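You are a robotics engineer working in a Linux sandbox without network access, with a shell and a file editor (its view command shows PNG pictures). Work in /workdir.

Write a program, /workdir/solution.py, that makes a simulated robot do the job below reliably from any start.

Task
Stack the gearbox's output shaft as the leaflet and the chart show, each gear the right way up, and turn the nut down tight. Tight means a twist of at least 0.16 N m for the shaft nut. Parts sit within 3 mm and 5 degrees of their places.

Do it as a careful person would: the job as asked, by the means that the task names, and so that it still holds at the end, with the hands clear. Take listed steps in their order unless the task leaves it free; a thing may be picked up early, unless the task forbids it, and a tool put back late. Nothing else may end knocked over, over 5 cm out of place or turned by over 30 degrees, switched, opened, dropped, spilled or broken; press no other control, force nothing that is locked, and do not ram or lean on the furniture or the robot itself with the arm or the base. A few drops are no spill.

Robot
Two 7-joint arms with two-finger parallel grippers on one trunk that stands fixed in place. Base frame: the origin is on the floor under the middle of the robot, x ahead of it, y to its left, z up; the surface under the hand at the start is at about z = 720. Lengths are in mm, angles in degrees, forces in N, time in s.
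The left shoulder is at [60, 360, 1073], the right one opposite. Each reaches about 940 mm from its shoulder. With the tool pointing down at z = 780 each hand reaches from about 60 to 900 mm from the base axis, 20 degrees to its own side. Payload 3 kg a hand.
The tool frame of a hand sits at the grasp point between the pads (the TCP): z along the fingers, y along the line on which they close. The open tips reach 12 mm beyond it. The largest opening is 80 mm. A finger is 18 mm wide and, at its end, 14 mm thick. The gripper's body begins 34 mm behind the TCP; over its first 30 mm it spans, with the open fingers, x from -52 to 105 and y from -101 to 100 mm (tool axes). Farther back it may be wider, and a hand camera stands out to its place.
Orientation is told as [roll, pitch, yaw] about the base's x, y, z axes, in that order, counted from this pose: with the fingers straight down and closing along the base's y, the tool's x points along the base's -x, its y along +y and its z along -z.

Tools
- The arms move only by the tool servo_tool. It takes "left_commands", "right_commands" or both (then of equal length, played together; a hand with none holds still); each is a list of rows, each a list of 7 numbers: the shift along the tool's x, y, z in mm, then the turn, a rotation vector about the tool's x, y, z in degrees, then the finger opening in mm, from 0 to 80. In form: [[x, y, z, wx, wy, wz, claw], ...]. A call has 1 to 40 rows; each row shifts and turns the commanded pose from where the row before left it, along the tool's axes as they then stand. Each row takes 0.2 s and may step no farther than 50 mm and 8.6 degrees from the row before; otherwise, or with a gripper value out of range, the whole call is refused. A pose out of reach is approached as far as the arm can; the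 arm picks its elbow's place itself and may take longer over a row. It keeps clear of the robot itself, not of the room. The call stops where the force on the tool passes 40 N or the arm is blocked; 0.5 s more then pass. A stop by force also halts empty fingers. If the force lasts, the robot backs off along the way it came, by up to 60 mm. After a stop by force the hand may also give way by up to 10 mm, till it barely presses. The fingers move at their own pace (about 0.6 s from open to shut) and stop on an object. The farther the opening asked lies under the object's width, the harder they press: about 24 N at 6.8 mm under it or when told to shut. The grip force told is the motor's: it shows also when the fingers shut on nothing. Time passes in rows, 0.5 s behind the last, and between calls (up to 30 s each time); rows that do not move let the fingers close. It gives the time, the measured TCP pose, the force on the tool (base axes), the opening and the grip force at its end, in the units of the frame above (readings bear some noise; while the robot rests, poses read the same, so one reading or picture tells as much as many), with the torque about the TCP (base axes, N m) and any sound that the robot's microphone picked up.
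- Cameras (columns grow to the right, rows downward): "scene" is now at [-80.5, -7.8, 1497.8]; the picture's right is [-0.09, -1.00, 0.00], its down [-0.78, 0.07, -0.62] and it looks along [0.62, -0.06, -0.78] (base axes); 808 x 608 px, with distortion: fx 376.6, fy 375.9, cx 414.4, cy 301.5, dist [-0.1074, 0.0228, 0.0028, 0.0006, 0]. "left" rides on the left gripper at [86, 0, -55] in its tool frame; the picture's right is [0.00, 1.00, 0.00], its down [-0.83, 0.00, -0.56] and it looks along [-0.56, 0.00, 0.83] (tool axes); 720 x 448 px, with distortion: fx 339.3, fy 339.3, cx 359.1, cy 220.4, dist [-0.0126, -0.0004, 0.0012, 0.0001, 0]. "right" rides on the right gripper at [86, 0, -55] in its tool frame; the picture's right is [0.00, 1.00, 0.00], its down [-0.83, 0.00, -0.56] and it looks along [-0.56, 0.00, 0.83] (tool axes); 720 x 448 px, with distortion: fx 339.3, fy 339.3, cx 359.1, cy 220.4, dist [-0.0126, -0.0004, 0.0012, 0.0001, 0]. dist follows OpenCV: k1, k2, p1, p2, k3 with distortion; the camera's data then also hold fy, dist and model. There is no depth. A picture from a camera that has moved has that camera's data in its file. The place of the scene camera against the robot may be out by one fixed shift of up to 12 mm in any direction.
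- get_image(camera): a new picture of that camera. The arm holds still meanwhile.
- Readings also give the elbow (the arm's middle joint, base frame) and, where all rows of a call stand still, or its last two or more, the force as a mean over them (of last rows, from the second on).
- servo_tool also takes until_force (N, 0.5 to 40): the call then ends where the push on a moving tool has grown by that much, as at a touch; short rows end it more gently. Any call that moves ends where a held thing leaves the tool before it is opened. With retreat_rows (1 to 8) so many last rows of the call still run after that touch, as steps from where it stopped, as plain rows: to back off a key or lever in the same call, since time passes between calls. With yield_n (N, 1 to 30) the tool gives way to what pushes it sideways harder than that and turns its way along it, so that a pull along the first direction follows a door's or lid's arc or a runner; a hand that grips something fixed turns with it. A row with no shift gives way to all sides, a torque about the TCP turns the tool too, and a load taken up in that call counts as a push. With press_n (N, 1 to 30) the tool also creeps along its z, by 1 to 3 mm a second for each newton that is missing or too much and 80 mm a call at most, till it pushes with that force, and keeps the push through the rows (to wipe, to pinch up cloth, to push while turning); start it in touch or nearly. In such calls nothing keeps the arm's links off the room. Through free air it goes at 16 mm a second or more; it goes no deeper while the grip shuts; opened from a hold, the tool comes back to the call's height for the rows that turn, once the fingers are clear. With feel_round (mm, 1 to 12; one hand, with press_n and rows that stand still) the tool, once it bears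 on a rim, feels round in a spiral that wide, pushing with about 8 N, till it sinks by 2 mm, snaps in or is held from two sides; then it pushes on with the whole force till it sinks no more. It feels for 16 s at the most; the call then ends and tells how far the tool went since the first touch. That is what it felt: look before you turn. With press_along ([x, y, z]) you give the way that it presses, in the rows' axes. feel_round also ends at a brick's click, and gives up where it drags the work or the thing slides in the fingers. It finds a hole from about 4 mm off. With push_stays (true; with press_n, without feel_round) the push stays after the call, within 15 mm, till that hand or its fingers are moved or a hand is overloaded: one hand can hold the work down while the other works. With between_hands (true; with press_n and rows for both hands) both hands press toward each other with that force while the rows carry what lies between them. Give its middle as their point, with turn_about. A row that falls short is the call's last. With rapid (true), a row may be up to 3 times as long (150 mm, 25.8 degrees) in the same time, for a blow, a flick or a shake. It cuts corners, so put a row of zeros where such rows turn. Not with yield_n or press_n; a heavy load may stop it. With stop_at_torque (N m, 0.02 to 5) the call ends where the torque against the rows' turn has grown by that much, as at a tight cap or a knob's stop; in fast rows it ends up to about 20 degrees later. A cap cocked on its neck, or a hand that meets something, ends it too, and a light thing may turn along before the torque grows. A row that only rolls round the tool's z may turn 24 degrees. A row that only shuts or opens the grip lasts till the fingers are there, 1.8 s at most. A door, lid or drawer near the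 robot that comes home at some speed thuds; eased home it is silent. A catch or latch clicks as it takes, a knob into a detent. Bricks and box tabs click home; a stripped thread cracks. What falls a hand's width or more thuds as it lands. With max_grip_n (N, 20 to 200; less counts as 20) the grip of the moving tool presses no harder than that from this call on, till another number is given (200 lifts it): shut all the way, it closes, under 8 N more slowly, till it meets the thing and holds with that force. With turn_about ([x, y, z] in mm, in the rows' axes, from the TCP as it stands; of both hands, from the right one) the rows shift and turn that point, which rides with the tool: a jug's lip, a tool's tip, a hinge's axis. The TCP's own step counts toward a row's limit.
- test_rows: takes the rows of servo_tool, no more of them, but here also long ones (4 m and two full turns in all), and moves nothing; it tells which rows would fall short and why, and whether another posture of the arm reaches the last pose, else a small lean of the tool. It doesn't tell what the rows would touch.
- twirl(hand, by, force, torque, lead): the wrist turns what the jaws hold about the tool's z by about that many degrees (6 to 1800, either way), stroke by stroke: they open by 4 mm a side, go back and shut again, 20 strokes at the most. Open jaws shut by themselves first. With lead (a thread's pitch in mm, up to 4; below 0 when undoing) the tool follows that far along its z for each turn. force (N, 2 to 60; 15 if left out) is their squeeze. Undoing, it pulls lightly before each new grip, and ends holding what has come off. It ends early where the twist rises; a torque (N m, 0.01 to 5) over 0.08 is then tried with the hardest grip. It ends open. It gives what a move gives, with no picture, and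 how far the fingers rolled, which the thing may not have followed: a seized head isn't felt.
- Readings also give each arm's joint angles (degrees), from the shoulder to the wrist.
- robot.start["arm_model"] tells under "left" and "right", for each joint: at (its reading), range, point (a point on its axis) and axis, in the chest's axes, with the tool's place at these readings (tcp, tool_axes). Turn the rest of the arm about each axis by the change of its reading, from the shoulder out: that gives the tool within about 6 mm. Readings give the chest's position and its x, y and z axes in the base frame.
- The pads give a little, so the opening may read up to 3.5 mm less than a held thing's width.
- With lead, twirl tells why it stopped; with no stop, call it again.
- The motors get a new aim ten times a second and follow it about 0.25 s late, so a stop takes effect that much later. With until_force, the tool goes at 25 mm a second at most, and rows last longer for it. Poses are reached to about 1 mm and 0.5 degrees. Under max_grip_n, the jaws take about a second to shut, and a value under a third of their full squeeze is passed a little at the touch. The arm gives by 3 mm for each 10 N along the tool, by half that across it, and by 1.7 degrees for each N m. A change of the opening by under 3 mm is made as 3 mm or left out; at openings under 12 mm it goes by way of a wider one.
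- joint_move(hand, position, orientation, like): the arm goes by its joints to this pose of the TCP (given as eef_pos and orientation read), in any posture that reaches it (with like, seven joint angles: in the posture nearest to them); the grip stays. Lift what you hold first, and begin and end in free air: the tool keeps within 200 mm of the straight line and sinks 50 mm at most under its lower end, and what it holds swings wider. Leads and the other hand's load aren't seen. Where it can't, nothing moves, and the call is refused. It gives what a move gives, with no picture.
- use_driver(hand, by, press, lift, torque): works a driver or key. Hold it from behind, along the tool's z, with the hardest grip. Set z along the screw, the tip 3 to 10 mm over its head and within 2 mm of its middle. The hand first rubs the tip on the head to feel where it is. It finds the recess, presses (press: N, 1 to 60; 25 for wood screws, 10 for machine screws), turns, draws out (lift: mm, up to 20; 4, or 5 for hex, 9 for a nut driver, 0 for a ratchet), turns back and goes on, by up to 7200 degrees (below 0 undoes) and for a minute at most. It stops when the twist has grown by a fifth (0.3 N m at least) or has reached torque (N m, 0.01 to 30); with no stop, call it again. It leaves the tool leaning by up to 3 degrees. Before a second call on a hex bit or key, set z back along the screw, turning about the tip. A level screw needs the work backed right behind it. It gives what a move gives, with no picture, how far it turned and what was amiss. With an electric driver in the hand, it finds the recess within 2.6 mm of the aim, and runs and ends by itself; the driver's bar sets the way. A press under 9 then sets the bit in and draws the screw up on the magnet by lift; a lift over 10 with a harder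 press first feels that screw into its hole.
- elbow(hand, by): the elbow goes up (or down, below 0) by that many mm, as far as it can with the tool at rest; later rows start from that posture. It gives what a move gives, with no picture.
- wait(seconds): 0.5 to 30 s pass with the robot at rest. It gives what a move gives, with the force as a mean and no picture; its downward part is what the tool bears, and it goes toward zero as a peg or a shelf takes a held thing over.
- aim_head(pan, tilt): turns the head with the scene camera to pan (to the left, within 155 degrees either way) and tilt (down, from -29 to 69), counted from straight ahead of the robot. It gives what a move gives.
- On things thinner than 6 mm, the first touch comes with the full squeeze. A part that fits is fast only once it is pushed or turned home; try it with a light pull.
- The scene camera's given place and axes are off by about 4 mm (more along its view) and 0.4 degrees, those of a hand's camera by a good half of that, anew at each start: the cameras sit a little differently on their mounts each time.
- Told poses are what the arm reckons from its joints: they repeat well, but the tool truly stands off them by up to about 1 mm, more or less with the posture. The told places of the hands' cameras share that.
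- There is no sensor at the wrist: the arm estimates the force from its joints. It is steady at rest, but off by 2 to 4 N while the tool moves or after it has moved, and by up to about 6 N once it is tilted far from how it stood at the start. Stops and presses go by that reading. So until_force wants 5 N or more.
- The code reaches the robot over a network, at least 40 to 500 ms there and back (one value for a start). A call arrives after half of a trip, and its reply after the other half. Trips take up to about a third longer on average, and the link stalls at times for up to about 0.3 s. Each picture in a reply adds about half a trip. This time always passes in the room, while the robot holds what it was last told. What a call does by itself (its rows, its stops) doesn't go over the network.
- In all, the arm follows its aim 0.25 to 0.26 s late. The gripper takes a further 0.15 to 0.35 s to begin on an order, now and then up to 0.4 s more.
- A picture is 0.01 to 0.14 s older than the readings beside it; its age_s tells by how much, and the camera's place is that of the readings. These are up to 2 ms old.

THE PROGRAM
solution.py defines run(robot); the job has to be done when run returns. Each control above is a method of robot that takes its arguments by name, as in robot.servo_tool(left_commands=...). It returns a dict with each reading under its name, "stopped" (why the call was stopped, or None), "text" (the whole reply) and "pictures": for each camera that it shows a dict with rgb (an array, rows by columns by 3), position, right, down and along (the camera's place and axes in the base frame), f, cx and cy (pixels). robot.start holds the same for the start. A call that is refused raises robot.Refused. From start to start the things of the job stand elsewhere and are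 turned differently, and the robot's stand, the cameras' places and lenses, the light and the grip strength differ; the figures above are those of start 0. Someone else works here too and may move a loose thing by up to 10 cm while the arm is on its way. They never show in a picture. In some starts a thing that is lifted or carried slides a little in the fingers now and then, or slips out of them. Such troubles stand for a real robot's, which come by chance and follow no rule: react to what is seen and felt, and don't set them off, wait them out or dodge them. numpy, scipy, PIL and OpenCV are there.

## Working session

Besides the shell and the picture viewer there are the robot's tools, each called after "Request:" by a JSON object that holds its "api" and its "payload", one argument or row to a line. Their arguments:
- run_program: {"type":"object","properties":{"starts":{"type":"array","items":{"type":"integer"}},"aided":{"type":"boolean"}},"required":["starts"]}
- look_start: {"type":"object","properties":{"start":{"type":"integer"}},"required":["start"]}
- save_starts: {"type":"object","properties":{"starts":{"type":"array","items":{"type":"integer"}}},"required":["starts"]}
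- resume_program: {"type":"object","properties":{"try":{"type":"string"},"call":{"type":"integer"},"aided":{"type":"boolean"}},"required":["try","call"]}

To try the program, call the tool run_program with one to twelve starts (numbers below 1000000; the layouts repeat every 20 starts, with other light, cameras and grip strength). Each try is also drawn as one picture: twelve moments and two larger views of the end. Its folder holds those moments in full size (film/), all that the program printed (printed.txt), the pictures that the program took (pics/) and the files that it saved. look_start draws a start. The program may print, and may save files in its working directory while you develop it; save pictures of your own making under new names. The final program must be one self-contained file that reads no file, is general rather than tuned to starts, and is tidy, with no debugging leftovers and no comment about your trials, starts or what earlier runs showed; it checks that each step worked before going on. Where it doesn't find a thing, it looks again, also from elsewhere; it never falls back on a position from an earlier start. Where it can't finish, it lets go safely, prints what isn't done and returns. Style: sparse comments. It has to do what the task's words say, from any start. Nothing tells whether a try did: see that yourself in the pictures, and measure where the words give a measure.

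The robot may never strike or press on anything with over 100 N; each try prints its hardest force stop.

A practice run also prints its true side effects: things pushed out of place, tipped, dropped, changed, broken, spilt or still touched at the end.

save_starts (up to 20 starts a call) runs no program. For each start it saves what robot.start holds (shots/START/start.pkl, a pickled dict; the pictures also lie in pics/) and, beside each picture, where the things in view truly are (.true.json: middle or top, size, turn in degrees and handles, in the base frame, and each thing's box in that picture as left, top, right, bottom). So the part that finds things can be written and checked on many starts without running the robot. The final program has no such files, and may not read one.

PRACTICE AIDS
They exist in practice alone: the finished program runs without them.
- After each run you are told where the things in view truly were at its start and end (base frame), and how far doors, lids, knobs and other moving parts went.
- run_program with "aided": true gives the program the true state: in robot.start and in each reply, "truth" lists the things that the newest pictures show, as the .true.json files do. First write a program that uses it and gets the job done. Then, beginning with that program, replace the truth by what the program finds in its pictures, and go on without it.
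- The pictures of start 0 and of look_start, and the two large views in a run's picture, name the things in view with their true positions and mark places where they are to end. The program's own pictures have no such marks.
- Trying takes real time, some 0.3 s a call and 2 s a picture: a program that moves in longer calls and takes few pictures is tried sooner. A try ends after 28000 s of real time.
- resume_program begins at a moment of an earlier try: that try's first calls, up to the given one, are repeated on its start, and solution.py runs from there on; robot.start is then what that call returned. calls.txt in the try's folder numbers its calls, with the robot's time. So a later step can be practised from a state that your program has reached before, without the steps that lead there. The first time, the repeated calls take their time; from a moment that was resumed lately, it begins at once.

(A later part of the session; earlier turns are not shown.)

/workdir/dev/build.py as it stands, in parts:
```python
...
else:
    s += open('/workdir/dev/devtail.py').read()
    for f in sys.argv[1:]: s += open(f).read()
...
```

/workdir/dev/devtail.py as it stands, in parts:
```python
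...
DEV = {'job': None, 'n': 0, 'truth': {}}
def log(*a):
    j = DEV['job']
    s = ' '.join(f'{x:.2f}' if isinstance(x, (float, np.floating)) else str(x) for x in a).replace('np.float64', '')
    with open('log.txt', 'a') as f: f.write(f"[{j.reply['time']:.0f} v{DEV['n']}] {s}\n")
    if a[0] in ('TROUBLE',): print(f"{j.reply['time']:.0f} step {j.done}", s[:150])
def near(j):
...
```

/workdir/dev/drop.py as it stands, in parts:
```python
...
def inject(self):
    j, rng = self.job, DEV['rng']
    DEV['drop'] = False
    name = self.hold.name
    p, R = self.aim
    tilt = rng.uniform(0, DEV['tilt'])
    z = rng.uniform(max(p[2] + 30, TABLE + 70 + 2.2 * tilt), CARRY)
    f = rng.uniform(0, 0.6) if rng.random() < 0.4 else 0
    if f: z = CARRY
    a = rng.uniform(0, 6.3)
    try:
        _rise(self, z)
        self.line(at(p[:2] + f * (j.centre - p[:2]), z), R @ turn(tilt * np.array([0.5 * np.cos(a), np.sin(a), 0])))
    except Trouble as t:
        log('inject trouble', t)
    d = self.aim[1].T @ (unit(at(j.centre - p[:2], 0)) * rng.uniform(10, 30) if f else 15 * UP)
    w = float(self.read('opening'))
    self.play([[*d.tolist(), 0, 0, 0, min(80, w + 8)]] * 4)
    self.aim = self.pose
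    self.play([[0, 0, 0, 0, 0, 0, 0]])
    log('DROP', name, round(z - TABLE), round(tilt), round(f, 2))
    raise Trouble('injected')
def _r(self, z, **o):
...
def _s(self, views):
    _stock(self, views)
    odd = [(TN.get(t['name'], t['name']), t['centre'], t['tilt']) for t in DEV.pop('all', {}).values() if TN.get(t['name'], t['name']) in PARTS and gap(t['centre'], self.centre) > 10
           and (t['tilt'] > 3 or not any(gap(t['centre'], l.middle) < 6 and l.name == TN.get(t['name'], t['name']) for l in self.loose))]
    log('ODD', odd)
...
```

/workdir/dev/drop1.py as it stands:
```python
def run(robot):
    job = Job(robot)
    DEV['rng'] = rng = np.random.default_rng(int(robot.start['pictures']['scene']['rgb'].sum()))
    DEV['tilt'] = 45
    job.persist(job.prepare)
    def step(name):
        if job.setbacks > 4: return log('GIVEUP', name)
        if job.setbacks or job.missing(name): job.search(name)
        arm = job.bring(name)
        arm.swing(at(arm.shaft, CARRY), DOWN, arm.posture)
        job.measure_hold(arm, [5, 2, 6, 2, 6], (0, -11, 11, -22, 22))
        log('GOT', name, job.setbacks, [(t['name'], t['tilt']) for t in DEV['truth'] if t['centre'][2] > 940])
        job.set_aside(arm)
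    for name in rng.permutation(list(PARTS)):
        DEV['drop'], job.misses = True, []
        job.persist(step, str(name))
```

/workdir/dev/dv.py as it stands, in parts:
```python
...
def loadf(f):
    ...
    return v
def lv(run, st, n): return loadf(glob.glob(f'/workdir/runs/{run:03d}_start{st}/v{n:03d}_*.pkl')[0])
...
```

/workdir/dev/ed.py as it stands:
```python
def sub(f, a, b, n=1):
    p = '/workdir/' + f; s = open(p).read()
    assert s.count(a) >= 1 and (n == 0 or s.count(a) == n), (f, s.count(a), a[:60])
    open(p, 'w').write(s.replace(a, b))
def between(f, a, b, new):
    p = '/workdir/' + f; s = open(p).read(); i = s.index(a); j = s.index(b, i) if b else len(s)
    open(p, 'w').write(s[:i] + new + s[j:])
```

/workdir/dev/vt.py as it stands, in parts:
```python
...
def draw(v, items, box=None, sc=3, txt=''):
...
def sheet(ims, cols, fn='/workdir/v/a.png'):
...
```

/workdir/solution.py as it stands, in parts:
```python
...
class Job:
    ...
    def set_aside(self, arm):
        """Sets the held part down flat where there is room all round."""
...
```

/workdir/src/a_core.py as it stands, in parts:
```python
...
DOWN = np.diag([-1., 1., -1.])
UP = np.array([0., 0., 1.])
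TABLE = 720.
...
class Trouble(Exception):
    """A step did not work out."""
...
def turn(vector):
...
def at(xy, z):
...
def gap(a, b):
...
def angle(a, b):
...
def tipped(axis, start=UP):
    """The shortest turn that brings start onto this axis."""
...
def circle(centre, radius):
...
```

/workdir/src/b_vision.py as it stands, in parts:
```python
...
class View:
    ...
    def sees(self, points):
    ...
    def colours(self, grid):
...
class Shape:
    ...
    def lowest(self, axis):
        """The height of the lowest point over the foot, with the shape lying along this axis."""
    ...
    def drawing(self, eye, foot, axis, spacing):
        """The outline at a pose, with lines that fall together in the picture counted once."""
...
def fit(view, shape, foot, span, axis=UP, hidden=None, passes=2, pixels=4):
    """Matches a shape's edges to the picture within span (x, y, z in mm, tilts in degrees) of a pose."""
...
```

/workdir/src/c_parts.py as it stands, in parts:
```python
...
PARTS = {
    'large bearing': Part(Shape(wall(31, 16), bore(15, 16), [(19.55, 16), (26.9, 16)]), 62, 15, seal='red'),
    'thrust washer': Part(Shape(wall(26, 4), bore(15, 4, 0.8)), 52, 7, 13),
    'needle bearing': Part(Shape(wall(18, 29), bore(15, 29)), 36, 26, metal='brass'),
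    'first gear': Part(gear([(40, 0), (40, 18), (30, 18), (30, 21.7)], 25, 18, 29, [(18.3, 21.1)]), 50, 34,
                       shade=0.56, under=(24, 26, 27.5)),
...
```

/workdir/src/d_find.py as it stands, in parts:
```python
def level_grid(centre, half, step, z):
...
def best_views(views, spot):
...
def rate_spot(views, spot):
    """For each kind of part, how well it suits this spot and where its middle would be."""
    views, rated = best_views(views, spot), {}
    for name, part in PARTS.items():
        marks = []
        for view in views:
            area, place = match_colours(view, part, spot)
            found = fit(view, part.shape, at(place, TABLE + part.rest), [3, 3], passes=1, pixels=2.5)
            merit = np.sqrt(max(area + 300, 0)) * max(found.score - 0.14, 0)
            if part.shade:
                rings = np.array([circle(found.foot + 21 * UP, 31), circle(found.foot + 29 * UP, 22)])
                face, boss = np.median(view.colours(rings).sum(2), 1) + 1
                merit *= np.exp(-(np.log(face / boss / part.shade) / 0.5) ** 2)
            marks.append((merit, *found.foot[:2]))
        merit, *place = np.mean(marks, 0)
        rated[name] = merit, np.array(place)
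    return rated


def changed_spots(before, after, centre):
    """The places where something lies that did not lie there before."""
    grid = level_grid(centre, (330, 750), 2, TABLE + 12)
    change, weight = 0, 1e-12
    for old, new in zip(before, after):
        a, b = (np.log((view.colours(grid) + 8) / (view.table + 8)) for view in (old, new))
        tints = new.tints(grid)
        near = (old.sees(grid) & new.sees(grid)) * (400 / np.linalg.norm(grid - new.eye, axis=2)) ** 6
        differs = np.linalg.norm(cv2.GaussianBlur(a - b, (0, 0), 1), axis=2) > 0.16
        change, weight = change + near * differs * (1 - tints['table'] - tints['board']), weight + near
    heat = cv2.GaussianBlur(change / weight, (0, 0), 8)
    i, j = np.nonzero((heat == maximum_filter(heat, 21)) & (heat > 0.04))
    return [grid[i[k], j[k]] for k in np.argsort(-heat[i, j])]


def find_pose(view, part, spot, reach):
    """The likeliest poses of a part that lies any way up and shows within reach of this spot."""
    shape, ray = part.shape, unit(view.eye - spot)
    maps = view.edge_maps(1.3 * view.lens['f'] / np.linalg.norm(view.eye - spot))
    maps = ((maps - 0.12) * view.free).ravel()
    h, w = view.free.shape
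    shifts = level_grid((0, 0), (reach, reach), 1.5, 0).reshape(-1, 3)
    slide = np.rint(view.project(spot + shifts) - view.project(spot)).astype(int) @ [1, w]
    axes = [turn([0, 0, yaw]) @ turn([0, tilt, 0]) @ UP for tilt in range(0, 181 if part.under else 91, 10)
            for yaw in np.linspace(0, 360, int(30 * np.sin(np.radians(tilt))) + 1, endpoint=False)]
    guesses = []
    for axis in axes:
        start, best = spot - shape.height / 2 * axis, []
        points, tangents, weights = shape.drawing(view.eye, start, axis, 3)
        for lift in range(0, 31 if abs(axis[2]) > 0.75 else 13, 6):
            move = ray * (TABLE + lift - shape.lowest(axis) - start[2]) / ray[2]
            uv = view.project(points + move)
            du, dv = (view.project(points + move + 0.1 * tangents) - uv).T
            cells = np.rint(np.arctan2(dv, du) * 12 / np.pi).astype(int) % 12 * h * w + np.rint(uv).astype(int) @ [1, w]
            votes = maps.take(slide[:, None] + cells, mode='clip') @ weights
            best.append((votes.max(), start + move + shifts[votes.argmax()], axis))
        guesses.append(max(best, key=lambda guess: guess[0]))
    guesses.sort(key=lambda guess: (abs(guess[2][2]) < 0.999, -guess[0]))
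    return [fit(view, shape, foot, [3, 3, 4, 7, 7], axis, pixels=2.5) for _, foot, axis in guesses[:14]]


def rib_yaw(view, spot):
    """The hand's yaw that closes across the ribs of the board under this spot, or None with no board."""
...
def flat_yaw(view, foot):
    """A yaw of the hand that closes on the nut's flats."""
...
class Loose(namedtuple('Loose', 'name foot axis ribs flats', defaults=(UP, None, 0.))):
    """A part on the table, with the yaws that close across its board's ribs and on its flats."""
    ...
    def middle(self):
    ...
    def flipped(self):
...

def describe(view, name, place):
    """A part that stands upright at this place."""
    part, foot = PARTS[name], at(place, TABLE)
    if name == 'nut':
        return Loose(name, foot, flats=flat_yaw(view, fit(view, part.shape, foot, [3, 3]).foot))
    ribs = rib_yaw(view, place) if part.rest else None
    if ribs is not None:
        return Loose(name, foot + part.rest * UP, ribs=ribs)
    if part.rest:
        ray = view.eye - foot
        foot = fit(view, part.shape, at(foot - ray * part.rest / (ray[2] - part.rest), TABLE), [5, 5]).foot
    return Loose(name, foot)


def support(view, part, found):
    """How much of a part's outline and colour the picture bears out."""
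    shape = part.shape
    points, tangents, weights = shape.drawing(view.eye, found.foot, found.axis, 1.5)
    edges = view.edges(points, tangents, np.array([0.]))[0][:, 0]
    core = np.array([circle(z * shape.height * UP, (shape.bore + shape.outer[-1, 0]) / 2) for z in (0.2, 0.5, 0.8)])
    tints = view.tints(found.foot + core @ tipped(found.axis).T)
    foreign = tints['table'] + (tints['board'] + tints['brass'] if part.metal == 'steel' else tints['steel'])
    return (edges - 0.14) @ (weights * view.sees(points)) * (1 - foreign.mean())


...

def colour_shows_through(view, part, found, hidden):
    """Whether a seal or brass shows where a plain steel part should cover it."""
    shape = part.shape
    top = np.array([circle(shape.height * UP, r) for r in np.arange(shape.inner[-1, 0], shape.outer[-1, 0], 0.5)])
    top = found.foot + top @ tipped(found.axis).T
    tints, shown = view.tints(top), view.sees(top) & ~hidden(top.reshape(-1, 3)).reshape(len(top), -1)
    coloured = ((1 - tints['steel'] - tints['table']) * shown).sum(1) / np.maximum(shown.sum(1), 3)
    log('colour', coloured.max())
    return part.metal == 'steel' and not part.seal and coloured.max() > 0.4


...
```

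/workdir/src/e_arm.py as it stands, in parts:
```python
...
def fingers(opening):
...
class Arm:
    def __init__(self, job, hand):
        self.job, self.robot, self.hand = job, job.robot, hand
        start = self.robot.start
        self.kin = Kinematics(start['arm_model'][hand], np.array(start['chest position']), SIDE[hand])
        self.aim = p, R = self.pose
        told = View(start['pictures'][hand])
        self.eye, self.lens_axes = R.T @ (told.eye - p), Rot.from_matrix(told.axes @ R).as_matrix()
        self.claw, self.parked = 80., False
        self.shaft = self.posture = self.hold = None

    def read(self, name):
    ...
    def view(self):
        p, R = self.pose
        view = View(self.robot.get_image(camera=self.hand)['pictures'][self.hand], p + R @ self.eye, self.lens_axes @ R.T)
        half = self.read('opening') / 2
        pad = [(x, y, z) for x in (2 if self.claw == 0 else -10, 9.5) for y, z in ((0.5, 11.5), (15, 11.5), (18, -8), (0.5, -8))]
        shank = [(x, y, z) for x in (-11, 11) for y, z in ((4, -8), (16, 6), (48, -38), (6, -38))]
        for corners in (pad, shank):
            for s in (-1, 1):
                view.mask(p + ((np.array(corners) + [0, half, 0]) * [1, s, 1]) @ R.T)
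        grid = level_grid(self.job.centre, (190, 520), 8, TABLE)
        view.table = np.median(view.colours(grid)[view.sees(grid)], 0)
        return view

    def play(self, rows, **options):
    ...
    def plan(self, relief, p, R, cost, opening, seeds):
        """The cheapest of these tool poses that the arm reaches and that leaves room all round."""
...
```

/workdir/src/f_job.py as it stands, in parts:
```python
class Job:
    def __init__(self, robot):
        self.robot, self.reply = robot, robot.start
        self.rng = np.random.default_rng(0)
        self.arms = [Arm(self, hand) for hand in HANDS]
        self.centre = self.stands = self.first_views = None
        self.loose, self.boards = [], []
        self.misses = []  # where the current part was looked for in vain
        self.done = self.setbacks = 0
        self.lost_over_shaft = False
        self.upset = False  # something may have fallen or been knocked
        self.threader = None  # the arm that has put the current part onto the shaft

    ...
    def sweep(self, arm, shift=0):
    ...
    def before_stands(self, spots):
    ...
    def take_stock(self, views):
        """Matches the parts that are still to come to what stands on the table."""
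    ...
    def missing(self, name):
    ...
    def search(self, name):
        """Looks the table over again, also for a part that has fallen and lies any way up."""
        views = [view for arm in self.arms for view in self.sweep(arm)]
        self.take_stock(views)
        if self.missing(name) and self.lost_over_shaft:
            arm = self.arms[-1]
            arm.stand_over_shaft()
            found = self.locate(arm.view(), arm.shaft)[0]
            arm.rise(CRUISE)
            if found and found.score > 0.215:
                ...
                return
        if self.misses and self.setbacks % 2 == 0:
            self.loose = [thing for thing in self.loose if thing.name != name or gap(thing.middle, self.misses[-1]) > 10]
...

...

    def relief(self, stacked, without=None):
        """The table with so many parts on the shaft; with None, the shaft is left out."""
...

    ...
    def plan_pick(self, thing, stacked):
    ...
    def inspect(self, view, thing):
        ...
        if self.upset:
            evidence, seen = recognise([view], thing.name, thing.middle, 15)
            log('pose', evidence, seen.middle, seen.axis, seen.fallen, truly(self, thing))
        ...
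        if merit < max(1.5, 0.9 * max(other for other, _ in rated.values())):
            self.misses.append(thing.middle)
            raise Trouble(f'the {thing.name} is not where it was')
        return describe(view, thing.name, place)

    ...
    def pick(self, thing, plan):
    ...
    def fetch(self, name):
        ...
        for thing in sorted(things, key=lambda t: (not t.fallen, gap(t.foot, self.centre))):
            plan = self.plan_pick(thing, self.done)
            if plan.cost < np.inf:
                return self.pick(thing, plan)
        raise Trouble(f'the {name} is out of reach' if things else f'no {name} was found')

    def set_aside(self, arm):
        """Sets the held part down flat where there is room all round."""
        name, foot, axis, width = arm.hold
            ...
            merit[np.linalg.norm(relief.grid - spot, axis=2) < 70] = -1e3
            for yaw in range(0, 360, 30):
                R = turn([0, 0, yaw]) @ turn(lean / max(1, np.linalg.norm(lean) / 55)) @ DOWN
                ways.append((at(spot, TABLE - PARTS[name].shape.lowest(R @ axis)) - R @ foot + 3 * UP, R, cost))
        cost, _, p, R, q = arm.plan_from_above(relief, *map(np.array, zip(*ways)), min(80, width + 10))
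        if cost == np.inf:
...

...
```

View /workdir/v/a.png

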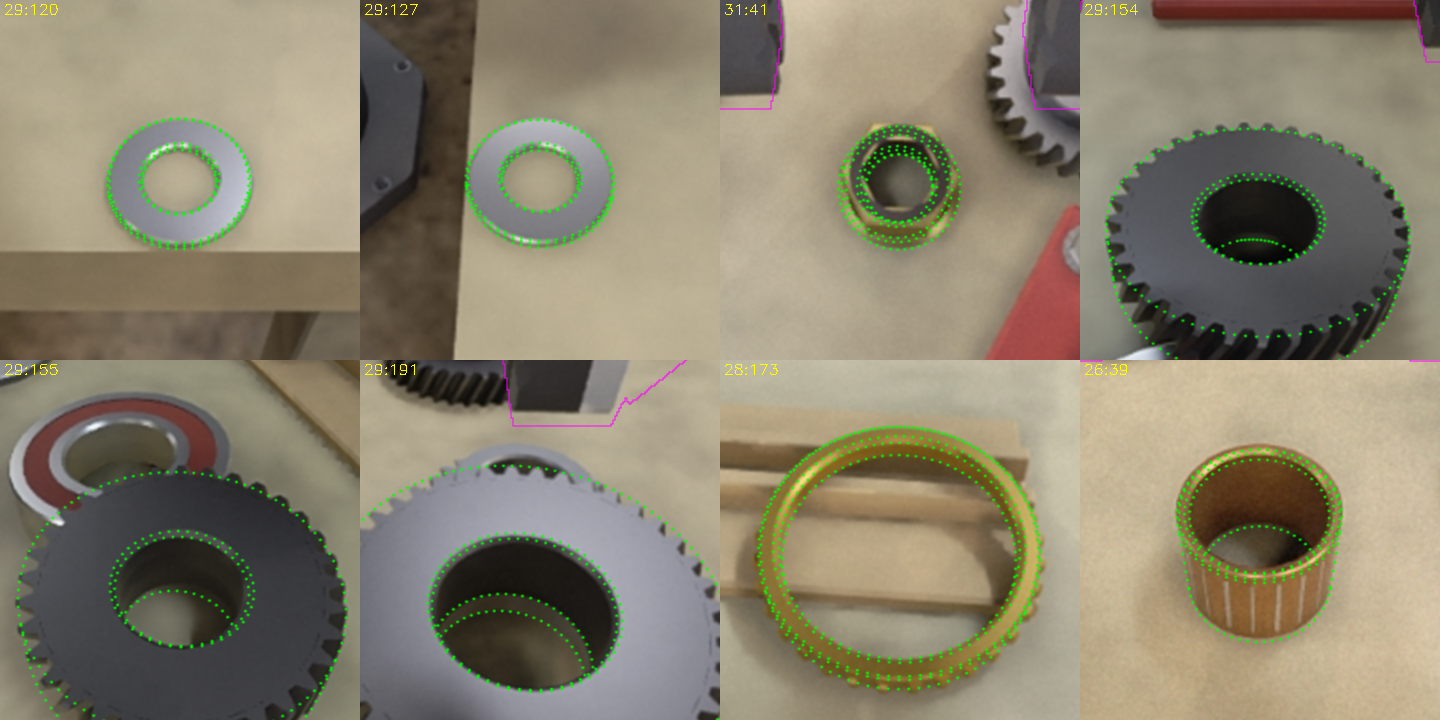

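```bash
cd /workdir && cat > /tmp/e.py <<'EOF'
exec(open('/workdir/dev/ed.py').read())
between('src/d_find.py', "def describe(", "def support(", '''def describe(view, name, middle):
    """A part that stands upright, on the table or on a ribbed board, where the view shows this point."""
    part, ray = PARTS[name], view.eye - middle
    low, high = (fit(view, part.shape, at(middle + ray * (z + part.shape.height / 2 - middle[2]) / ray[2], z), [3, 3])
                 for z in (TABLE, TABLE + part.rest))
    ribs = rib_yaw(view, high.foot) if part.rest and high.score > 0.8 * low.score else None
    if ribs is not None:
        return Loose(name, high.foot, ribs=ribs)
    return Loose(name, at(low.foot, TABLE), flats=flat_yaw(view, low.foot) if name == 'nut' else 0.)


''')
between('src/d_find.py', "def support(", "def colour_shows_through(", '''def support(view, thing):
    """How much of a part's outline and colour the picture bears out."""
    shape = thing.part.shape
    points, tangents, weights = shape.drawing(view.eye, thing.foot, thing.axis, 1.5)
    edges = view.edges(points, tangents, np.array([0.]))[0][:, 0]
    core = np.array([circle(z * shape.height * UP, (shape.bore + shape.outer[-1, 0]) / 2) for z in (0.2, 0.5, 0.8)])
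    tints = view.tints(thing.foot + core @ tipped(thing.axis).T)
    foreign = tints['table'] + (tints['board'] + tints['brass'] if thing.part.metal == 'steel' else tints['steel'])
    return (edges - 0.14) @ (weights * view.sees(points)) * (1 - foreign.mean())


def recognise(view, name, spot, reach):
    """The evidence for a part that may have fallen near this spot, and how it lies."""
    things = [Loose(name, found.foot, found.axis) for found in find_pose(view, PARTS[name], spot, reach)]
    thing = max(things, key=lambda t: support(view, t))
    upright = describe(view, name, thing.middle)
    log('upright', support(view, upright) / support(view, thing))
    if 1.25 * support(view, upright) > support(view, thing):
        thing = upright
    return support(view, thing), thing if thing.axis[2] > 0 or thing.part.under else thing.flipped()


''')
between('src/d_find.py', "def changed_spots(", "def find_pose(", '''def changed_spots(before, after, centre, known):
    """The places where something lies that did not lie there before; known things count for little."""
    grid = level_grid(centre + [50, 0], (250, 596), 2, TABLE + 12)
    change, weight = 0, 1e-12
    for old, new in zip(before, after):
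        a, b = (cv2.blur(np.log((view.colours(grid) + 8) / (view.table + 8)), (2, 2)) for view in (old, new))
        differs = np.linalg.norm(b - np.clip(b, cv2.erode(a, None), cv2.dilate(a, None)), axis=2) > 0.12
        tints = new.tints(grid)
        bare = tints['table'] + tints['board'] * (1 - old.tints(grid)['table'])
        near = (old.sees(grid) & new.sees(grid)) * (400 / np.linalg.norm(grid - new.eye, axis=2)) ** 6
        change, weight = change + near * differs * (1 - bare), weight + near
    for thing in known:
        change[np.linalg.norm(grid - thing.middle, axis=2) < thing.part.shape.radius + 6] *= 0.15
    heat = cv2.GaussianBlur(change / weight, (0, 0), 8)
    i, j = np.nonzero((heat == maximum_filter(heat, 21)) & (heat > 0.02))
    return [grid[i[k], j[k]] for k in np.argsort(-heat[i, j])]


''')
sub('src/d_find.py', "marks.append((merit, *found.foot[:2]))", "marks.append((merit, *found.foot + part.shape.height / 2 * UP))")
between('src/f_job.py', "        if self.misses and self.setbacks", "    def relief(", '''        if self.misses:
            self.loose = [thing for thing in self.loose if thing.name != name or gap(thing.middle, self.misses[-1]) > 10]
        if self.missing(name):
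            self.find_fallen(views, name)
        if self.missing(name):
            self.take_stock([view for arm in self.arms for view in self.sweep(arm, self.rng.choice([-60, 60]))])

    def find_fallen(self, views, name):
        def trust(thing):
            return (0.5 ** sum(gap(thing.middle, miss) < 12 for miss in self.misses)
                    * 0.2 ** any(gap(thing.middle, other.middle) < 12 for other in self.loose))

        spots = self.before_stands(changed_spots(self.first_views, views, self.centre, self.loose))
        finds = [recognise(best_views(views, spot)[0], name, spot, 24) for spot in spots[:4]]
        log('finds', [(round(e), t.middle.round().tolist(), round(angle(t.axis, UP)), trust(t)) for e, t in finds])
        evidence, thing = max(finds, key=lambda find: find[0] * trust(find[1]), default=(0, None))
        if evidence > 12:
            self.loose.insert(0, thing)

''')
sub('src/f_job.py', "            self.misses.append(thing.middle)\n            raise Trouble(f'the {thing.name} is not where it was')", "            raise Trouble(f'the {thing.name} is not where it was')")
sub('src/f_job.py', "recognise([view], thing.name", "recognise(view, thing.name")
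sub('src/f_job.py', """            plan = self.plan_pick(thing, self.done)
            if plan.cost < np.inf:
                return self.pick(thing, plan)
""", """            plan = self.plan_pick(thing, self.done)
            self.misses.append(thing.middle)
            if plan.cost < np.inf:
                arm = self.pick(thing, plan)
                self.misses = []
                return arm
""")
sub('src/f_job.py', "# where the current part was looked for in vain", "# where the current part could not be picked up")
sub('src/f_job.py', """            for yaw in range(0, 360, 30):
                R = turn([0, 0, yaw]) @ turn(lean / max(1, np.linalg.norm(lean) / 55)) @ DOWN
                ways.append((at(spot, TABLE - PARTS[name].shape.lowest(R @ axis)) - R @ foot + 3 * UP, R, cost))
""", """            for yaw, most in product(range(0, 360, 30), (55, 1)):
                R = turn([0, 0, yaw]) @ turn(lean / max(1, np.linalg.norm(lean) / most)) @ DOWN
                below = min((R @ foot)[2] + PARTS[name].shape.lowest(R @ axis), (fingers(width) @ R[2]).min())
                ways.append((at(spot - (R @ foot)[:2], TABLE + 3 - below), R, cost - most))
""")
sub('src/e_arm.py', """        view.table = np.median(view.colours(grid)[view.sees(grid)], 0)
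        return view
""", """        if view.sees(grid).sum() > 200:
            self.table = np.median(view.colours(grid)[view.sees(grid)], 0)
        view.table = self.table
        return view
""")
sub('src/e_arm.py', "        self.shaft = self.posture = self.hold = None\n", "        self.table = np.median(told.rgb, (0, 1))\n        self.shaft = self.posture = self.hold = None\n")
EOF
python3 /tmp/e.py
cat > dev/up.py <<'EOF'
# close views: ratio upright/free against the truth
exec(open('/workdir/dev/dv.py').read())
import re
def log(*a):
    global R_
    if a[0]=='upright': R_=a[1]
out={}
for d in sys.argv[1:]:
    name=None
    for l in open(f'/workdir/runs/{d}/log.txt'):
        m=re.match(r'\[\d+ v\d+\] plan ([a-z ]+) \[',l)
        if m: name=m[1]
        m=re.match(r'\[\d+ v(\d+)\] pose ([\d.]+) \[([^\]]*)\] \[([^\]]*)\] (\w+) (.*)',l)
        if not m or float(m[2])<30: continue
        v=loadf(glob.glob(f'/workdir/runs/{d}/v{int(m[1]):03d}_*')[0]); mid=np.array(m[3].split(),float)
        e,th=recognise(v,name,mid+[2,-2,0],15)
        if th.fallen or m[5]=='True': print(d[4:],m[1],name,round(e),f'{R_:.2f}',m[5],th.fallen,th.middle,round(angle(th.axis,UP)),m[6][9:])
        else: out.setdefault(name,[]).append(R_)
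print({k:round(float(min(x)),2) for k,x in out.items()})
EOF
(OMP_NUM_THREADS=1 python3 dev/up.py 017_start26 017_start28 016_start22 > /tmp/o1 2>&1 &  OMP_NUM_THREADS=1 python3 dev/up.py 017_start29 017_start31 016_start24 016_start21 > /tmp/o2 2>&1; wait); cat /tmp/o1 /tmp/o2 | tr -s ' '
```

```text
start26 26 nut washer 85 0.64 True True [ 729.4 -200.1 724.34] 9 [730.0, -200.0, 725.0], 10)]
start26 27 nut washer 93 0.76 True True [ 729.77 -199.88 723.01] 9 [730.0, -200.0, 725.0], 10)]
start26 70 brass ring 212 0.79 False True [678.61 307.7 738.63] 0 [679.0, 308.0, 737.0], 0)]
start26 135 third gear 84 0.75 False True [448.47 137.64 732.32] 0 
start26 151 sleeve 440 0.29 True True [ 707.22 -307.68 740.04] 9 [709.0, -308.0, 739.0], 8)]
start26 161 spacer 135 0.71 True True [ 639.25 -257.68 729.45] 11 [639.0, -257.0, 729.0], 10)]
start28 99 nut washer 97 0.66 True True [ 683.28 -177.16 723.57] 10 [682.0, -177.0, 724.0], 171)]
start28 100 nut washer 91 0.60 True True [ 683.34 -176.95 723.35] 10 [682.0, -177.0, 724.0], 171)]
start28 138 third gear 85 0.78 False True [516.53 136.76 731.91] 0 
start28 145 third gear 56 0.68 False True [498.51 151.97 733.27] 1 
start28 172 brass ring 266 0.39 True True [699.65 130.34 733.04] 17 
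start28 173 brass ring 197 0.36 True True [698.55 128.13 732.85] 17 
start22 43 needle bearing 1 -3.95 True True [367.7 296.14 739.16] 65 [486.0, 259.0, 734.0], 0)]
start22 44 needle bearing 5 -1.49 True True [356.57 294.96 747.67] 82 [486.0, 259.0, 734.0], 0)]
start22 45 needle bearing 5 -1.57 True True [356.92 286.37 744. ] 82 [486.0, 259.0, 734.0], 0)]
{'first gear': 0.93, 'needle bearing': 0.91, 'brass ring': 0.83, 'fourth gear': 0.97, 'thrust washer': 0.89, 'third gear': 0.89, 'sleeve': 0.92, 'spacer': 0.94, 'hub': 0.93, 'small bearing': 0.9, 'large bearing': 0.85, 'second gear': 0.8, 'nut': 0.92, 'nut washer': 0.97}
start29 87 nut 68 0.38 True True [ 832.3 -159.18 727.4 ] 178 
start29 88 nut 74 0.26 True True [ 832.58 -160.49 725.17] 178 
start29 90 nut 92 0.25 True True [ 477.45 -130.17 726.03] 177 
start29 101 brass ring 274 0.34 True True [772.86 159.05 728.1 ] 6 
start29 102 brass ring 256 0.46 True True [773.13 158.62 728.68] 6 
start29 120 nut washer 101 0.94 True False [ 398.47 -499.81 721.5 ] 0 
start29 127 nut washer 102 0.96 True False [ 399.83 -500.31 721.5 ] 0 
start29 154 third gear 62 -0.22 True True [612.25 172.24 741.21] 167 
start29 155 third gear 46 -0.58 True True [609.99 161.44 739.41] 171 
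start29 191 first gear 110 -0.12 True True [ 492.91 -330.63 742.62] 172 
start31 41 nut 46 0.48 True True [463.86 39.29 727.66] 16 
start31 118 small bearing 181 0.10 True True [357.86 233.79 739.46] 34 [359.0, 233.0, 740.0], 34)]
start31 119 small bearing 326 0.22 True True [358.12 233.49 739.96] 34 [359.0, 233.0, 740.0], 34)]
start31 129 hub 181 0.40 True True [675.52 268.76 731.88] 7 [676.0, 269.0, 731.0], 173)]
start31 139 thrust washer 166 0.65 True True [577.55 -25.62 726.92] 7 [577.0, -25.0, 726.0], 172)]
start31 140 thrust washer 190 0.58 True True [576.38 -25.7 725.83] 8 [577.0, -25.0, 726.0], 172)]
start31 143 sleeve 315 0.79 False True [ 609.21 -242.27 731.37] 0 [610.0, -243.0, 730.0], 0)]
start24 53 sleeve 313 0.72 False True [ 666.95 -410.28 731.44] 0 [667.0, -410.0, 730.0], 0)]
{'needle bearing': 0.9, 'sleeve': 0.92, 'thrust washer': 0.89, 'hub': 0.88, 'small bearing': 0.9, 'spacer': 0.9, 'nut': 0.92, 'brass ring': 0.88, 'nut washer': 0.96, 'fourth gear': 0.9, 'third gear': 0.8, 'large bearing': 0.94, 'first gear': 0.95, 'second gear': 0.87}
```

```bash
cd /workdir && W=170 dev/lg 017 31 . | sed -n '/^\[196 /,/^\[29[0-9] /p' | grep -v -E 'stock|ODD'| head -14; cat > /tmp/t.py <<'EOF'
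exec(open('/workdir/dev/dv.py').read())
ims=[]
for r,s,n,spot in ((17,31,41,[464,39,726]),(17,31,42,[464,39,726]),(16,22,114,[504,-400,726]),(17,29,90,[477,-130,726]),(17,26,213,[432,-283,735])):
    v = lv(r,s,n)
    e, th = recognise(v, 'nut', np.array(spot,float), 20); up = describe(v,'nut',th.middle)
    print(round(e), th.middle, round(angle(th.axis,UP),1), up.middle, support(v,up))
    b = 40 if n==213 else 100
    ims.append([draw(v,[(th.part.shape,th)],(b,b),300//b if b==100 else 7.5,f'{s}:{n}')])
    v.free[:]=0
    ims[-1].append(draw(v,[(th.part.shape,th)],(b,b),300//b if b==100 else 7.5,f'{s}:{n}'))
sheet([i[0] for i in ims]+[i[1] for i in ims],5)
EOF
OMP_NUM_THREADS=1 python3 /tmp/t.py
```

```text
[196 v34] TROUBLE the nut is out of reach
[228 v40] plan nut [-32.44 -110.53] left 13.74 [0. 26. -151.] [42. 34. -2. 128. -70. 25. -45.]
[242 v41] pose 43.18 [464.03 39.47 726.32] [0.33 0.12 0.94] True []
[246 v41] plan nut [-30.54 -110.29] left 9.29 [-3. 6. -151.] [44. 34. -5. 129. -12. 19. -100.]
[250 v42] pose 70.67 [461.88 38.6 726.5] [0. 0. 1.] False []
[250 v42] look [(nut, (7.0)), (large bearing, (0.0))] [0.28 0.26]
[254 v42] plan nut [-32.4 -110.82] right -0.88 [0. 0. 116.] [62. 40. -15. 119. 25. 24. -88.]
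[264 v43] pose 52.83 [461.75 38.26 726.5] [0. 0. 1.] False []
[264 v43] look [(nut, (6.5)), (large bearing, (0.0))] [-0.24 -1.1]
[270 v43] grip 26.5 25.8 [1.2 -0.6 -0.6] [0.05 0.16 16.7] [63. 40. -16. 119. 26. 24. -90.]
[276 v44] hold [-0.85 -0.7 -0.19] [0.65 -0.11] [0.41 0.41 0.4 0.26 0.26]
[276 v44] GOT nut 2 []
[276 v44] aside nut [9.61 -330.94] -17.89 [-0. 1. 0.] [21. 30. 1. 138. 1. 12. 81.]
[285 v44] stop stopped in row 12 (right hand): the force on the tool changed by as much as [10.43 -330.86 16.7] [0.5 -1.4 0.6]
46 [463.84  39.17 727.81] 15.6 [461.76  38.6  726.5 ] 23.345102758985448
61 [462.18  38.81 726.5 ] 0.0 [462.18  38.83 726.5 ] 60.90900918658931
52 [ 504.   -400.43  726.5 ] 0.0 [ 504.   -400.43  726.5 ] 51.58357800237978
92 [ 476.99 -130.19  726.71] 177.8 [ 476.87 -130.1   726.5 ] 22.996559570614124
31 [ 421.55 -280.12  747.2 ] 83.7 [ 425.27 -284.16  726.5 ] 12.510222754241925
```

View /workdir/v/a.png

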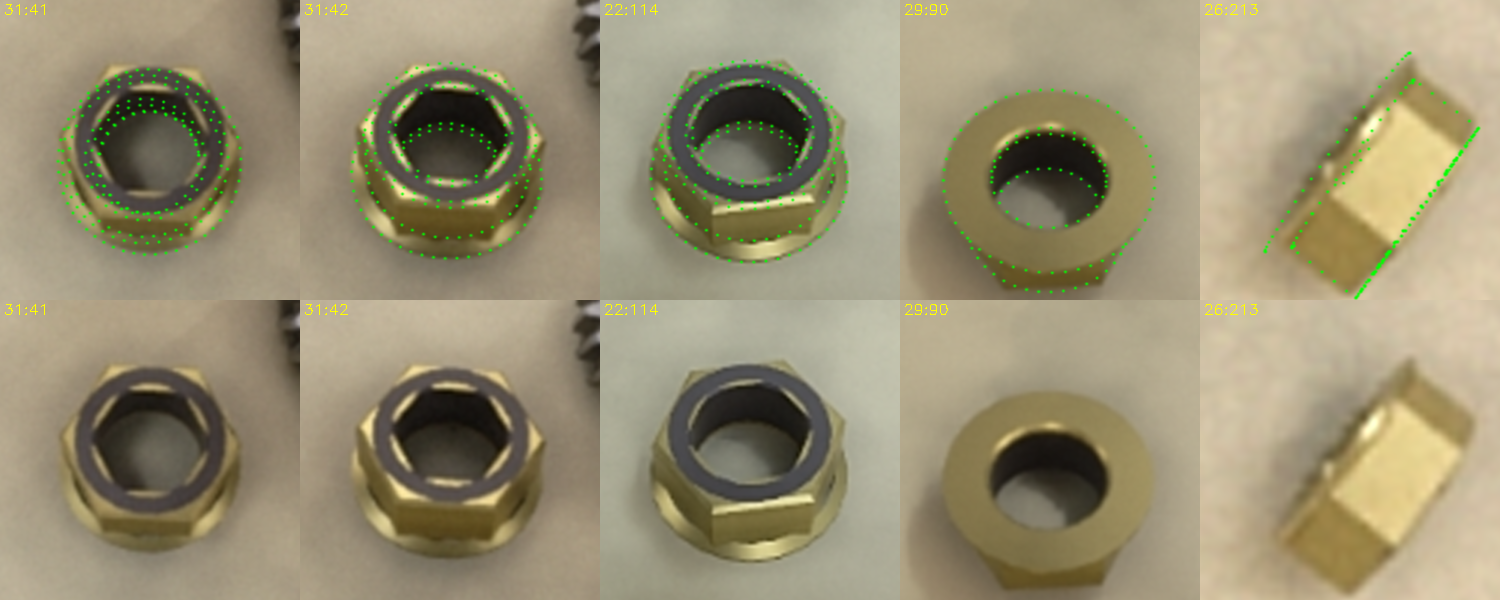

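```bash
cd /workdir && cat > /tmp/e.py <<'EOF'
exec(open('/workdir/dev/ed.py').read())
sub('src/d_find.py', "* (1 - foreign.mean())", "* min(1, 2.5 * (1 - foreign.mean()))")
sub('src/d_find.py', """    log('upright', support(view, upright) / support(view, thing))
    if 1.25 * support(view, upright) > support(view, thing):
""", """    alike = angle(thing.axis, UP) < 5 and np.linalg.norm(thing.middle - upright.middle) < 4
    if alike or 1.2 * support(view, upright) > support(view, thing):
""")
sub('dev/drop.py', """    a = rng.uniform(0, 6.3)
""", """    a = rng.uniform(0, 6.3)
    if name in DEV.get('edge', ()):
        # lay it on its side: pretend it was taken on edge
        true = self.hold
        self.hold = true._replace(axis=np.array([1., 0, 0]))
        try:
            j.set_aside(self)
            j.loose.pop()
        except Trouble as t:
            log('inject trouble', t); self.hold = self.hold and true
        log('DROP', name, 'edge')
        raise Trouble('injected')
""")
sub('dev/drop1.py', "DEV['tilt'] = 45", "DEV['tilt'] = 25; DEV['edge'] = ['nut', 'needle bearing', 'spacer']")
sub('dev/drop1.py', "rng.permutation(list(PARTS))", "rng.permutation(list(PARTS) + ['nut', 'needle bearing', 'thrust washer', 'brass ring'])")
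sub('dev/devtail.py', "if a[0] in ('TROUBLE',): print", "if a[0] in ('TROUBLE',) and 'inject' not in s: print")
sub('dev/devtail.py', "s[:150])", "s[8:75])")
sub('dev/drop.py', "(t['tilt'] > 3 or not any", "(3 < t['tilt'] < (181 if 'gear' in t['name'] else 177) or not any")
EOF
python3 /tmp/e.py; python3 dev/build.py dev/drop.py dev/drop1.py; sed -i 's/(55, 1)):/(72 if DEV.get("edge") and abs(axis[0]) == 1 else 55, 1)):/' solution.py; grep -n "72 if" solution.py
```

```text
1490 lines
1078:            for yaw, most in product(range(0, 360, 30), (72 if DEV.get("edge") and abs(axis[0]) == 1 else 55, 1)):
```

Request:
{"api": "run_program", "payload": {
  "starts": [34,35,36,43],
  "aided": true
}}

```text
start 34: the program crashed; ended at 60 s after 43 calls; force stops 0; side effects: none; picture: runs/018_start34/film.png
truly, at the start (base frame, mm): large ball bearing middle [484.0, 303.0, 728.0], turned 48.0 degrees; thrust washer middle [567.0, -259.0, 735.0], turned -97.0 degrees; needle bearing middle [402.0, 128.0, 734.0], turned 55.0 degrees; first gear middle [413.0, -162.0, 734.0], turned 4.0 degrees; brass synchro ring middle [606.0, 239.0, 737.0], turned -89.0 degrees; synchro hub middle [406.0, -2.0, 728.0], turned -161.0 degrees; shift sleeve middle [592.0, -396.0, 730.0], turned -18.0 degrees; brass synchro ring middle [604.0, 334.0, 737.0], turned -89.0 degrees; needle bearing middle [513.0, 419.0, 734.0], turned 179.0 degrees; second gear middle [359.0, 252.0, 734.0], turned -70.0 degrees; thrust washer middle [603.0, 424.0, 735.0], turned -89.0 degrees; third gear middle [593.0, 122.0, 731.0], turned -144.0 degrees; spacer ring middle [330.0, -213.0, 726.0], turned 165.0 degrees; fourth gear middle [531.0, -59.0, 730.0], turned -174.0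 degrees; small ball bearing middle [387.0, -344.0, 727.0], turned 128.0 degrees; nut washer middle [577.0, -174.0, 734.0], turned -97.0 degrees
truly, at the end (base frame, mm): large ball bearing middle [484.0, 303.0, 728.0], turned 48.0 degrees; thrust washer middle [567.0, -259.0, 735.0], turned -97.0 degrees; needle bearing middle [402.0, 128.0, 734.0], turned 55.0 degrees; first gear middle [413.0, -162.0, 734.0], turned 4.0 degrees; brass synchro ring middle [606.0, 239.0, 737.0], turned -89.0 degrees; synchro hub middle [406.0, -2.0, 728.0], turned -161.0 degrees; shift sleeve middle [592.0, -396.0, 730.0], turned -18.0 degrees; brass synchro ring middle [604.0, 334.0, 737.0], turned -89.0 degrees; needle bearing middle [513.0, 419.0, 734.0], turned 179.0 degrees; second gear middle [359.0, 252.0, 734.0], turned -70.0 degrees; thrust washer middle [603.0, 424.0, 735.0], turned -89.0 degrees; third gear middle [593.0, 122.0, 731.0], turned -144.0 degrees; spacer ring middle [330.0, -213.0, 726.0], turned 165.0 degrees; fourth gear middle [531.0, -59.0, 730.0], turned -174.0 degrees; small ball bearing middle [387.0, -344.0, 727.0], turned 128.0 degrees; nut washer middle [577.0, -174.0, 734.0], turned -97.0 degrees
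Traceback (most recent call last):
  File "solution.py", line 1490, in run
    job.persist(step, str(name))
    ~~~~~~~~~~~^^^^^^^^^^^^^^^^^
  File "solution.py", line 1355, in persist
    return step(*arguments)
  File "solution.py", line 1483, in step
    arm = job.bring(name)
  File "solution.py", line 1123, in bring
    arm = self.fetch(name)
  File "solution.py", line 1059, in fetch
    arm = self.pick(thing, plan)
  File "solution.py", line 1032, in pick
    thing, arm, p, R = self.approach(thing, plan)
                       ~~~~~~~~~~~~~^^^^^^^^^^^^^
  File "solution.py", line 1021, in approach
    seen = self.inspect(arm.view(), thing)
  File "solution.py", line 1004, in inspect
    log('look', [(n, round(rated[n][0], 1)) for n in sorted(rated, key=lambda n: -rated[n][0])[:2]], rated[thing.name][1] - thing.foot[:2])
                                                                                                     ~~~~~~~~~~~~~~~~~~~~~^~~~~~~~~~~~~~~~
ValueError: operands could not be broadcast together with shapes (3,) (2,)

start 35: the program crashed; ended at 65 s after 44 calls; force stops 0; side effects: none; picture: runs/018_start35/film.png
truly, at the start (base frame, mm): large ball bearing middle [493.0, 419.0, 728.0], turned 141.0 degrees; thrust washer middle [592.0, -314.0, 735.0], turned -96.0 degrees; needle bearing middle [309.0, -108.0, 734.0], turned -39.0 degrees; first gear middle [494.0, -345.0, 734.0], turned -88.0 degrees; brass synchro ring middle [644.0, 112.0, 737.0], turned -89.0 degrees; synchro hub middle [361.0, 25.0, 728.0], turned 130.0 degrees; shift sleeve middle [518.0, -450.0, 730.0], turned -9.0 degrees; brass synchro ring middle [642.0, 207.0, 737.0], turned -89.0 degrees; needle bearing middle [359.0, 239.0, 734.0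], turned 10.0 degrees; second gear middle [440.0, 243.0, 734.0], turned 91.0 degrees; thrust washer middle [641.0, 297.0, 735.0], turned -89.0 degrees; third gear middle [475.0, 103.0, 731.0], turned 60.0 degrees; spacer ring middle [392.0, -84.0, 726.0], turned -146.0 degrees; fourth gear middle [462.0, -238.0, 730.0], turned -142.0 degrees; small ball bearing middle [337.0, -475.0, 727.0], turned 45.0 degrees; nut washer middle [600.0, -229.0, 734.0], turned -96.0 degrees
truly, at the end (base frame, mm): large ball bearing middle [493.0, 419.0, 728.0], turned 141.0 degrees; thrust washer middle [592.0, -314.0, 735.0], turned -96.0 degrees; needle bearing middle [309.0, -108.0, 734.0], turned -39.0 degrees; first gear middle [494.0, -345.0, 734.0], turned -88.0 degrees; brass synchro ring middle [644.0, 112.0, 737.0], turned -89.0 degrees; synchro hub middle [361.0, 25.0, 728.0], turned 130.0 degrees; shift sleeve middle [518.0, -450.0, 730.0], turned -9.0 degrees; brass synchro ring middle [642.0, 207.0, 737.0], turned -89.0 degrees; needle bearing middle [359.0, 239.0, 734.0], turned 10.0 degrees; second gear middle [440.0, 243.0, 734.0], turned 91.0 degrees; thrust washer middle [641.0, 297.0, 735.0], turned -89.0 degrees; third gear middle [475.0, 103.0, 731.0], turned 60.0 degrees; spacer ring middle [392.0, -84.0, 726.0], turned -146.0 degrees; fourth gear middle [462.0, -238.0, 730.0], turned -142.0 degrees; small ball bearing middle [337.0, -475.0, 727.0], turned 45.0 degrees; nut washer middle [600.0, -229.0, 734.0], turned -96.0 degrees
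Traceback (most recent call last):
  File "solution.py", line 1490, in run
    job.persist(step, str(name))
    ~~~~~~~~~~~^^^^^^^^^^^^^^^^^
  File "solution.py", line 1355, in persist
    return step(*arguments)
  File "solution.py", line 1483, in step
    arm = job.bring(name)
  File "solution.py", line 1123, in bring
    arm = self.fetch(name)
  File "solution.py", line 1059, in fetch
    arm = self.pick(thing, plan)
  File "solution.py", line 1032, in pick
    thing, arm, p, R = self.approach(thing, plan)
                       ~~~~~~~~~~~~~^^^^^^^^^^^^^
  File "solution.py", line 1021, in approach
    seen = self.inspect(arm.view(), thing)
  File "solution.py", line 1004, in inspect
    log('look', [(n, round(rated[n][0], 1)) for n in sorted(rated, key=lambda n: -rated[n][0])[:2]], rated[thing.name][1] - thing.foot[:2])
                                                                                                     ~~~~~~~~~~~~~~~~~~~~~^~~~~~~~~~~~~~~~
ValueError: operands could not be broadcast together with shapes (3,) (2,)

start 36: the program crashed; ended at 58 s after 44 calls; force stops 0; side effects: none; picture: runs/018_start36/film.png
truly, at the start (base frame, mm): large ball bearing middle [414.0, 175.0, 728.0], turned 163.0 degrees; thrust washer middle [628.0, -238.0, 735.0], turned -123.0 degrees; needle bearing middle [394.0, -66.0, 734.0], turned 69.0 degrees; first gear middle [447.0, -203.0, 734.0], turned 159.0 degrees; brass synchro ring middle [651.0, 221.0, 737.0], turned -90.0 degrees; synchro hub middle [669.0, 92.0, 728.0], turned 159.0 degrees; shift sleeve middle [655.0, -375.0, 730.0], turned -93.0 degrees; brass synchro ring middle [651.0, 316.0, 737.0], turned -90.0 degrees; needle bearing middle [487.0, 410.0, 734.0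], turned -131.0 degrees; second gear middle [400.0, 483.0, 734.0], turned -18.0 degrees; thrust washer middle [651.0, 406.0, 735.0], turned -90.0 degrees; third gear middle [524.0, 271.0, 731.0], turned 37.0 degrees; spacer ring middle [483.0, -5.0, 726.0], turned 178.0 degrees; fourth gear middle [617.0, 1.0, 730.0], turned 59.0 degrees; small ball bearing middle [404.0, 32.0, 727.0], turned 23.0 degrees; nut washer middle [674.0, -166.0, 734.0], turned -123.0 degrees
truly, at the end (base frame, mm): large ball bearing middle [414.0, 175.0, 728.0], turned 163.0 degrees; thrust washer middle [628.0, -238.0, 735.0], turned -123.0 degrees; needle bearing middle [394.0, -66.0, 734.0], turned 69.0 degrees; first gear middle [447.0, -203.0, 734.0], turned 159.0 degrees; brass synchro ring middle [651.0, 221.0, 737.0], turned -90.0 degrees; synchro hub middle [669.0, 92.0, 728.0], turned 159.0 degrees; shift sleeve middle [655.0, -375.0, 730.0], turned -93.0 degrees; brass synchro ring middle [651.0, 316.0, 737.0], turned -90.0 degrees; needle bearing middle [487.0, 410.0, 734.0], turned -131.0 degrees; second gear middle [400.0, 483.0, 734.0], turned -18.0 degrees; thrust washer middle [651.0, 406.0, 735.0], turned -90.0 degrees; third gear middle [524.0, 271.0, 731.0], turned 37.0 degrees; spacer ring middle [483.0, -5.0, 726.0], turned 178.0 degrees; fourth gear middle [617.0, 1.0, 730.0], turned 59.0 degrees; small ball bearing middle [404.0, 32.0, 727.0], turned 23.0 degrees; nut washer middle [674.0, -166.0, 734.0], turned -123.0 degrees
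Traceback (most recent call last):
  File "solution.py", line 1490, in run
    job.persist(step, str(name))
    ~~~~~~~~~~~^^^^^^^^^^^^^^^^^
  File "solution.py", line 1355, in persist
    return step(*arguments)
  File "solution.py", line 1483, in step
    arm = job.bring(name)
  File "solution.py", line 1123, in bring
    arm = self.fetch(name)
  File "solution.py", line 1059, in fetch
    arm = self.pick(thing, plan)
  File "solution.py", line 1032, in pick
    thing, arm, p, R = self.approach(thing, plan)
                       ~~~~~~~~~~~~~^^^^^^^^^^^^^
  File "solution.py", line 1021, in approach
    seen = self.inspect(arm.view(), thing)
  File "solution.py", line 1004, in inspect
    log('look', [(n, round(rated[n][0], 1)) for n in sorted(rated, key=lambda n: -rated[n][0])[:2]], rated[thing.name][1] - thing.foot[:2])
                                                                                                     ~~~~~~~~~~~~~~~~~~~~~^~~~~~~~~~~~~~~~
ValueError: operands could not be broadcast together with shapes (3,) (2,)

start 43: the program crashed; ended at 64 s after 43 calls; force stops 0; side effects: none; picture: runs/018_start43/film.png
truly, at the start (base frame, mm): large ball bearing middle [509.0, 303.0, 728.0], turned 50.0 degrees; thrust washer middle [681.0, -334.0, 735.0], turned -106.0 degrees; needle bearing middle [385.0, -37.0, 734.0], turned 164.0 degrees; first gear middle [536.0, -327.0, 734.0], turned -84.0 degrees; brass synchro ring middle [663.0, 177.0, 737.0], turned -102.0 degrees; synchro hub middle [635.0, -92.0, 728.0], turned 92.0 degrees; shift sleeve middle [480.0, -496.0, 730.0], turned -83.0 degrees; brass synchro ring middle [683.0, 270.0, 737.0], turned -102.0 degrees; needle bearing middle [586.0, 85.0, 734.0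], turned 129.0 degrees; second gear middle [469.0, 185.0, 734.0], turned 114.0 degrees; thrust washer middle [702.0, 358.0, 735.0], turned -102.0 degrees; third gear middle [469.0, 60.0, 731.0], turned 135.0 degrees; spacer ring middle [556.0, -142.0, 726.0], turned 51.0 degrees; fourth gear middle [461.0, -174.0, 730.0], turned 87.0 degrees; small ball bearing middle [368.0, -376.0, 727.0], turned -62.0 degrees; nut washer middle [705.0, -253.0, 734.0], turned -106.0 degrees
truly, at the end (base frame, mm): large ball bearing middle [509.0, 303.0, 728.0], turned 50.0 degrees; thrust washer middle [681.0, -334.0, 735.0], turned -106.0 degrees; needle bearing middle [385.0, -37.0, 734.0], turned 164.0 degrees; first gear middle [536.0, -327.0, 734.0], turned -84.0 degrees; brass synchro ring middle [663.0, 177.0, 737.0], turned -102.0 degrees; synchro hub middle [635.0, -92.0, 728.0], turned 92.0 degrees; shift sleeve middle [480.0, -496.0, 730.0], turned -83.0 degrees; brass synchro ring middle [683.0, 270.0, 737.0], turned -102.0 degrees; needle bearing middle [586.0, 85.0, 734.0], turned 129.0 degrees; second gear middle [469.0, 185.0, 734.0], turned 114.0 degrees; thrust washer middle [702.0, 358.0, 735.0], turned -102.0 degrees; third gear middle [469.0, 60.0, 731.0], turned 135.0 degrees; spacer ring middle [556.0, -142.0, 726.0], turned 51.0 degrees; fourth gear middle [461.0, -174.0, 730.0], turned 87.0 degrees; small ball bearing middle [368.0, -376.0, 727.0], turned -62.0 degrees; nut washer middle [705.0, -253.0, 734.0], turned -106.0 degrees
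Traceback (most recent call last):
  File "solution.py", line 1490, in run
    job.persist(step, str(name))
    ~~~~~~~~~~~^^^^^^^^^^^^^^^^^
  File "solution.py", line 1355, in persist
    return step(*arguments)
  File "solution.py", line 1483, in step
    arm = job.bring(name)
  File "solution.py", line 1123, in bring
    arm = self.fetch(name)
  File "solution.py", line 1059, in fetch
    arm = self.pick(thing, plan)
  File "solution.py", line 1032, in pick
    thing, arm, p, R = self.approach(thing, plan)
                       ~~~~~~~~~~~~~^^^^^^^^^^^^^
  File "solution.py", line 1021, in approach
    seen = self.inspect(arm.view(), thing)
  File "solution.py", line 1004, in inspect
    log('look', [(n, round(rated[n][0], 1)) for n in sorted(rated, key=lambda n: -rated[n][0])[:2]], rated[thing.name][1] - thing.foot[:2])
                                                                                                     ~~~~~~~~~~~~~~~~~~~~~^~~~~~~~~~~~~~~~
ValueError: operands could not be broadcast together with shapes (3,) (2,)
```

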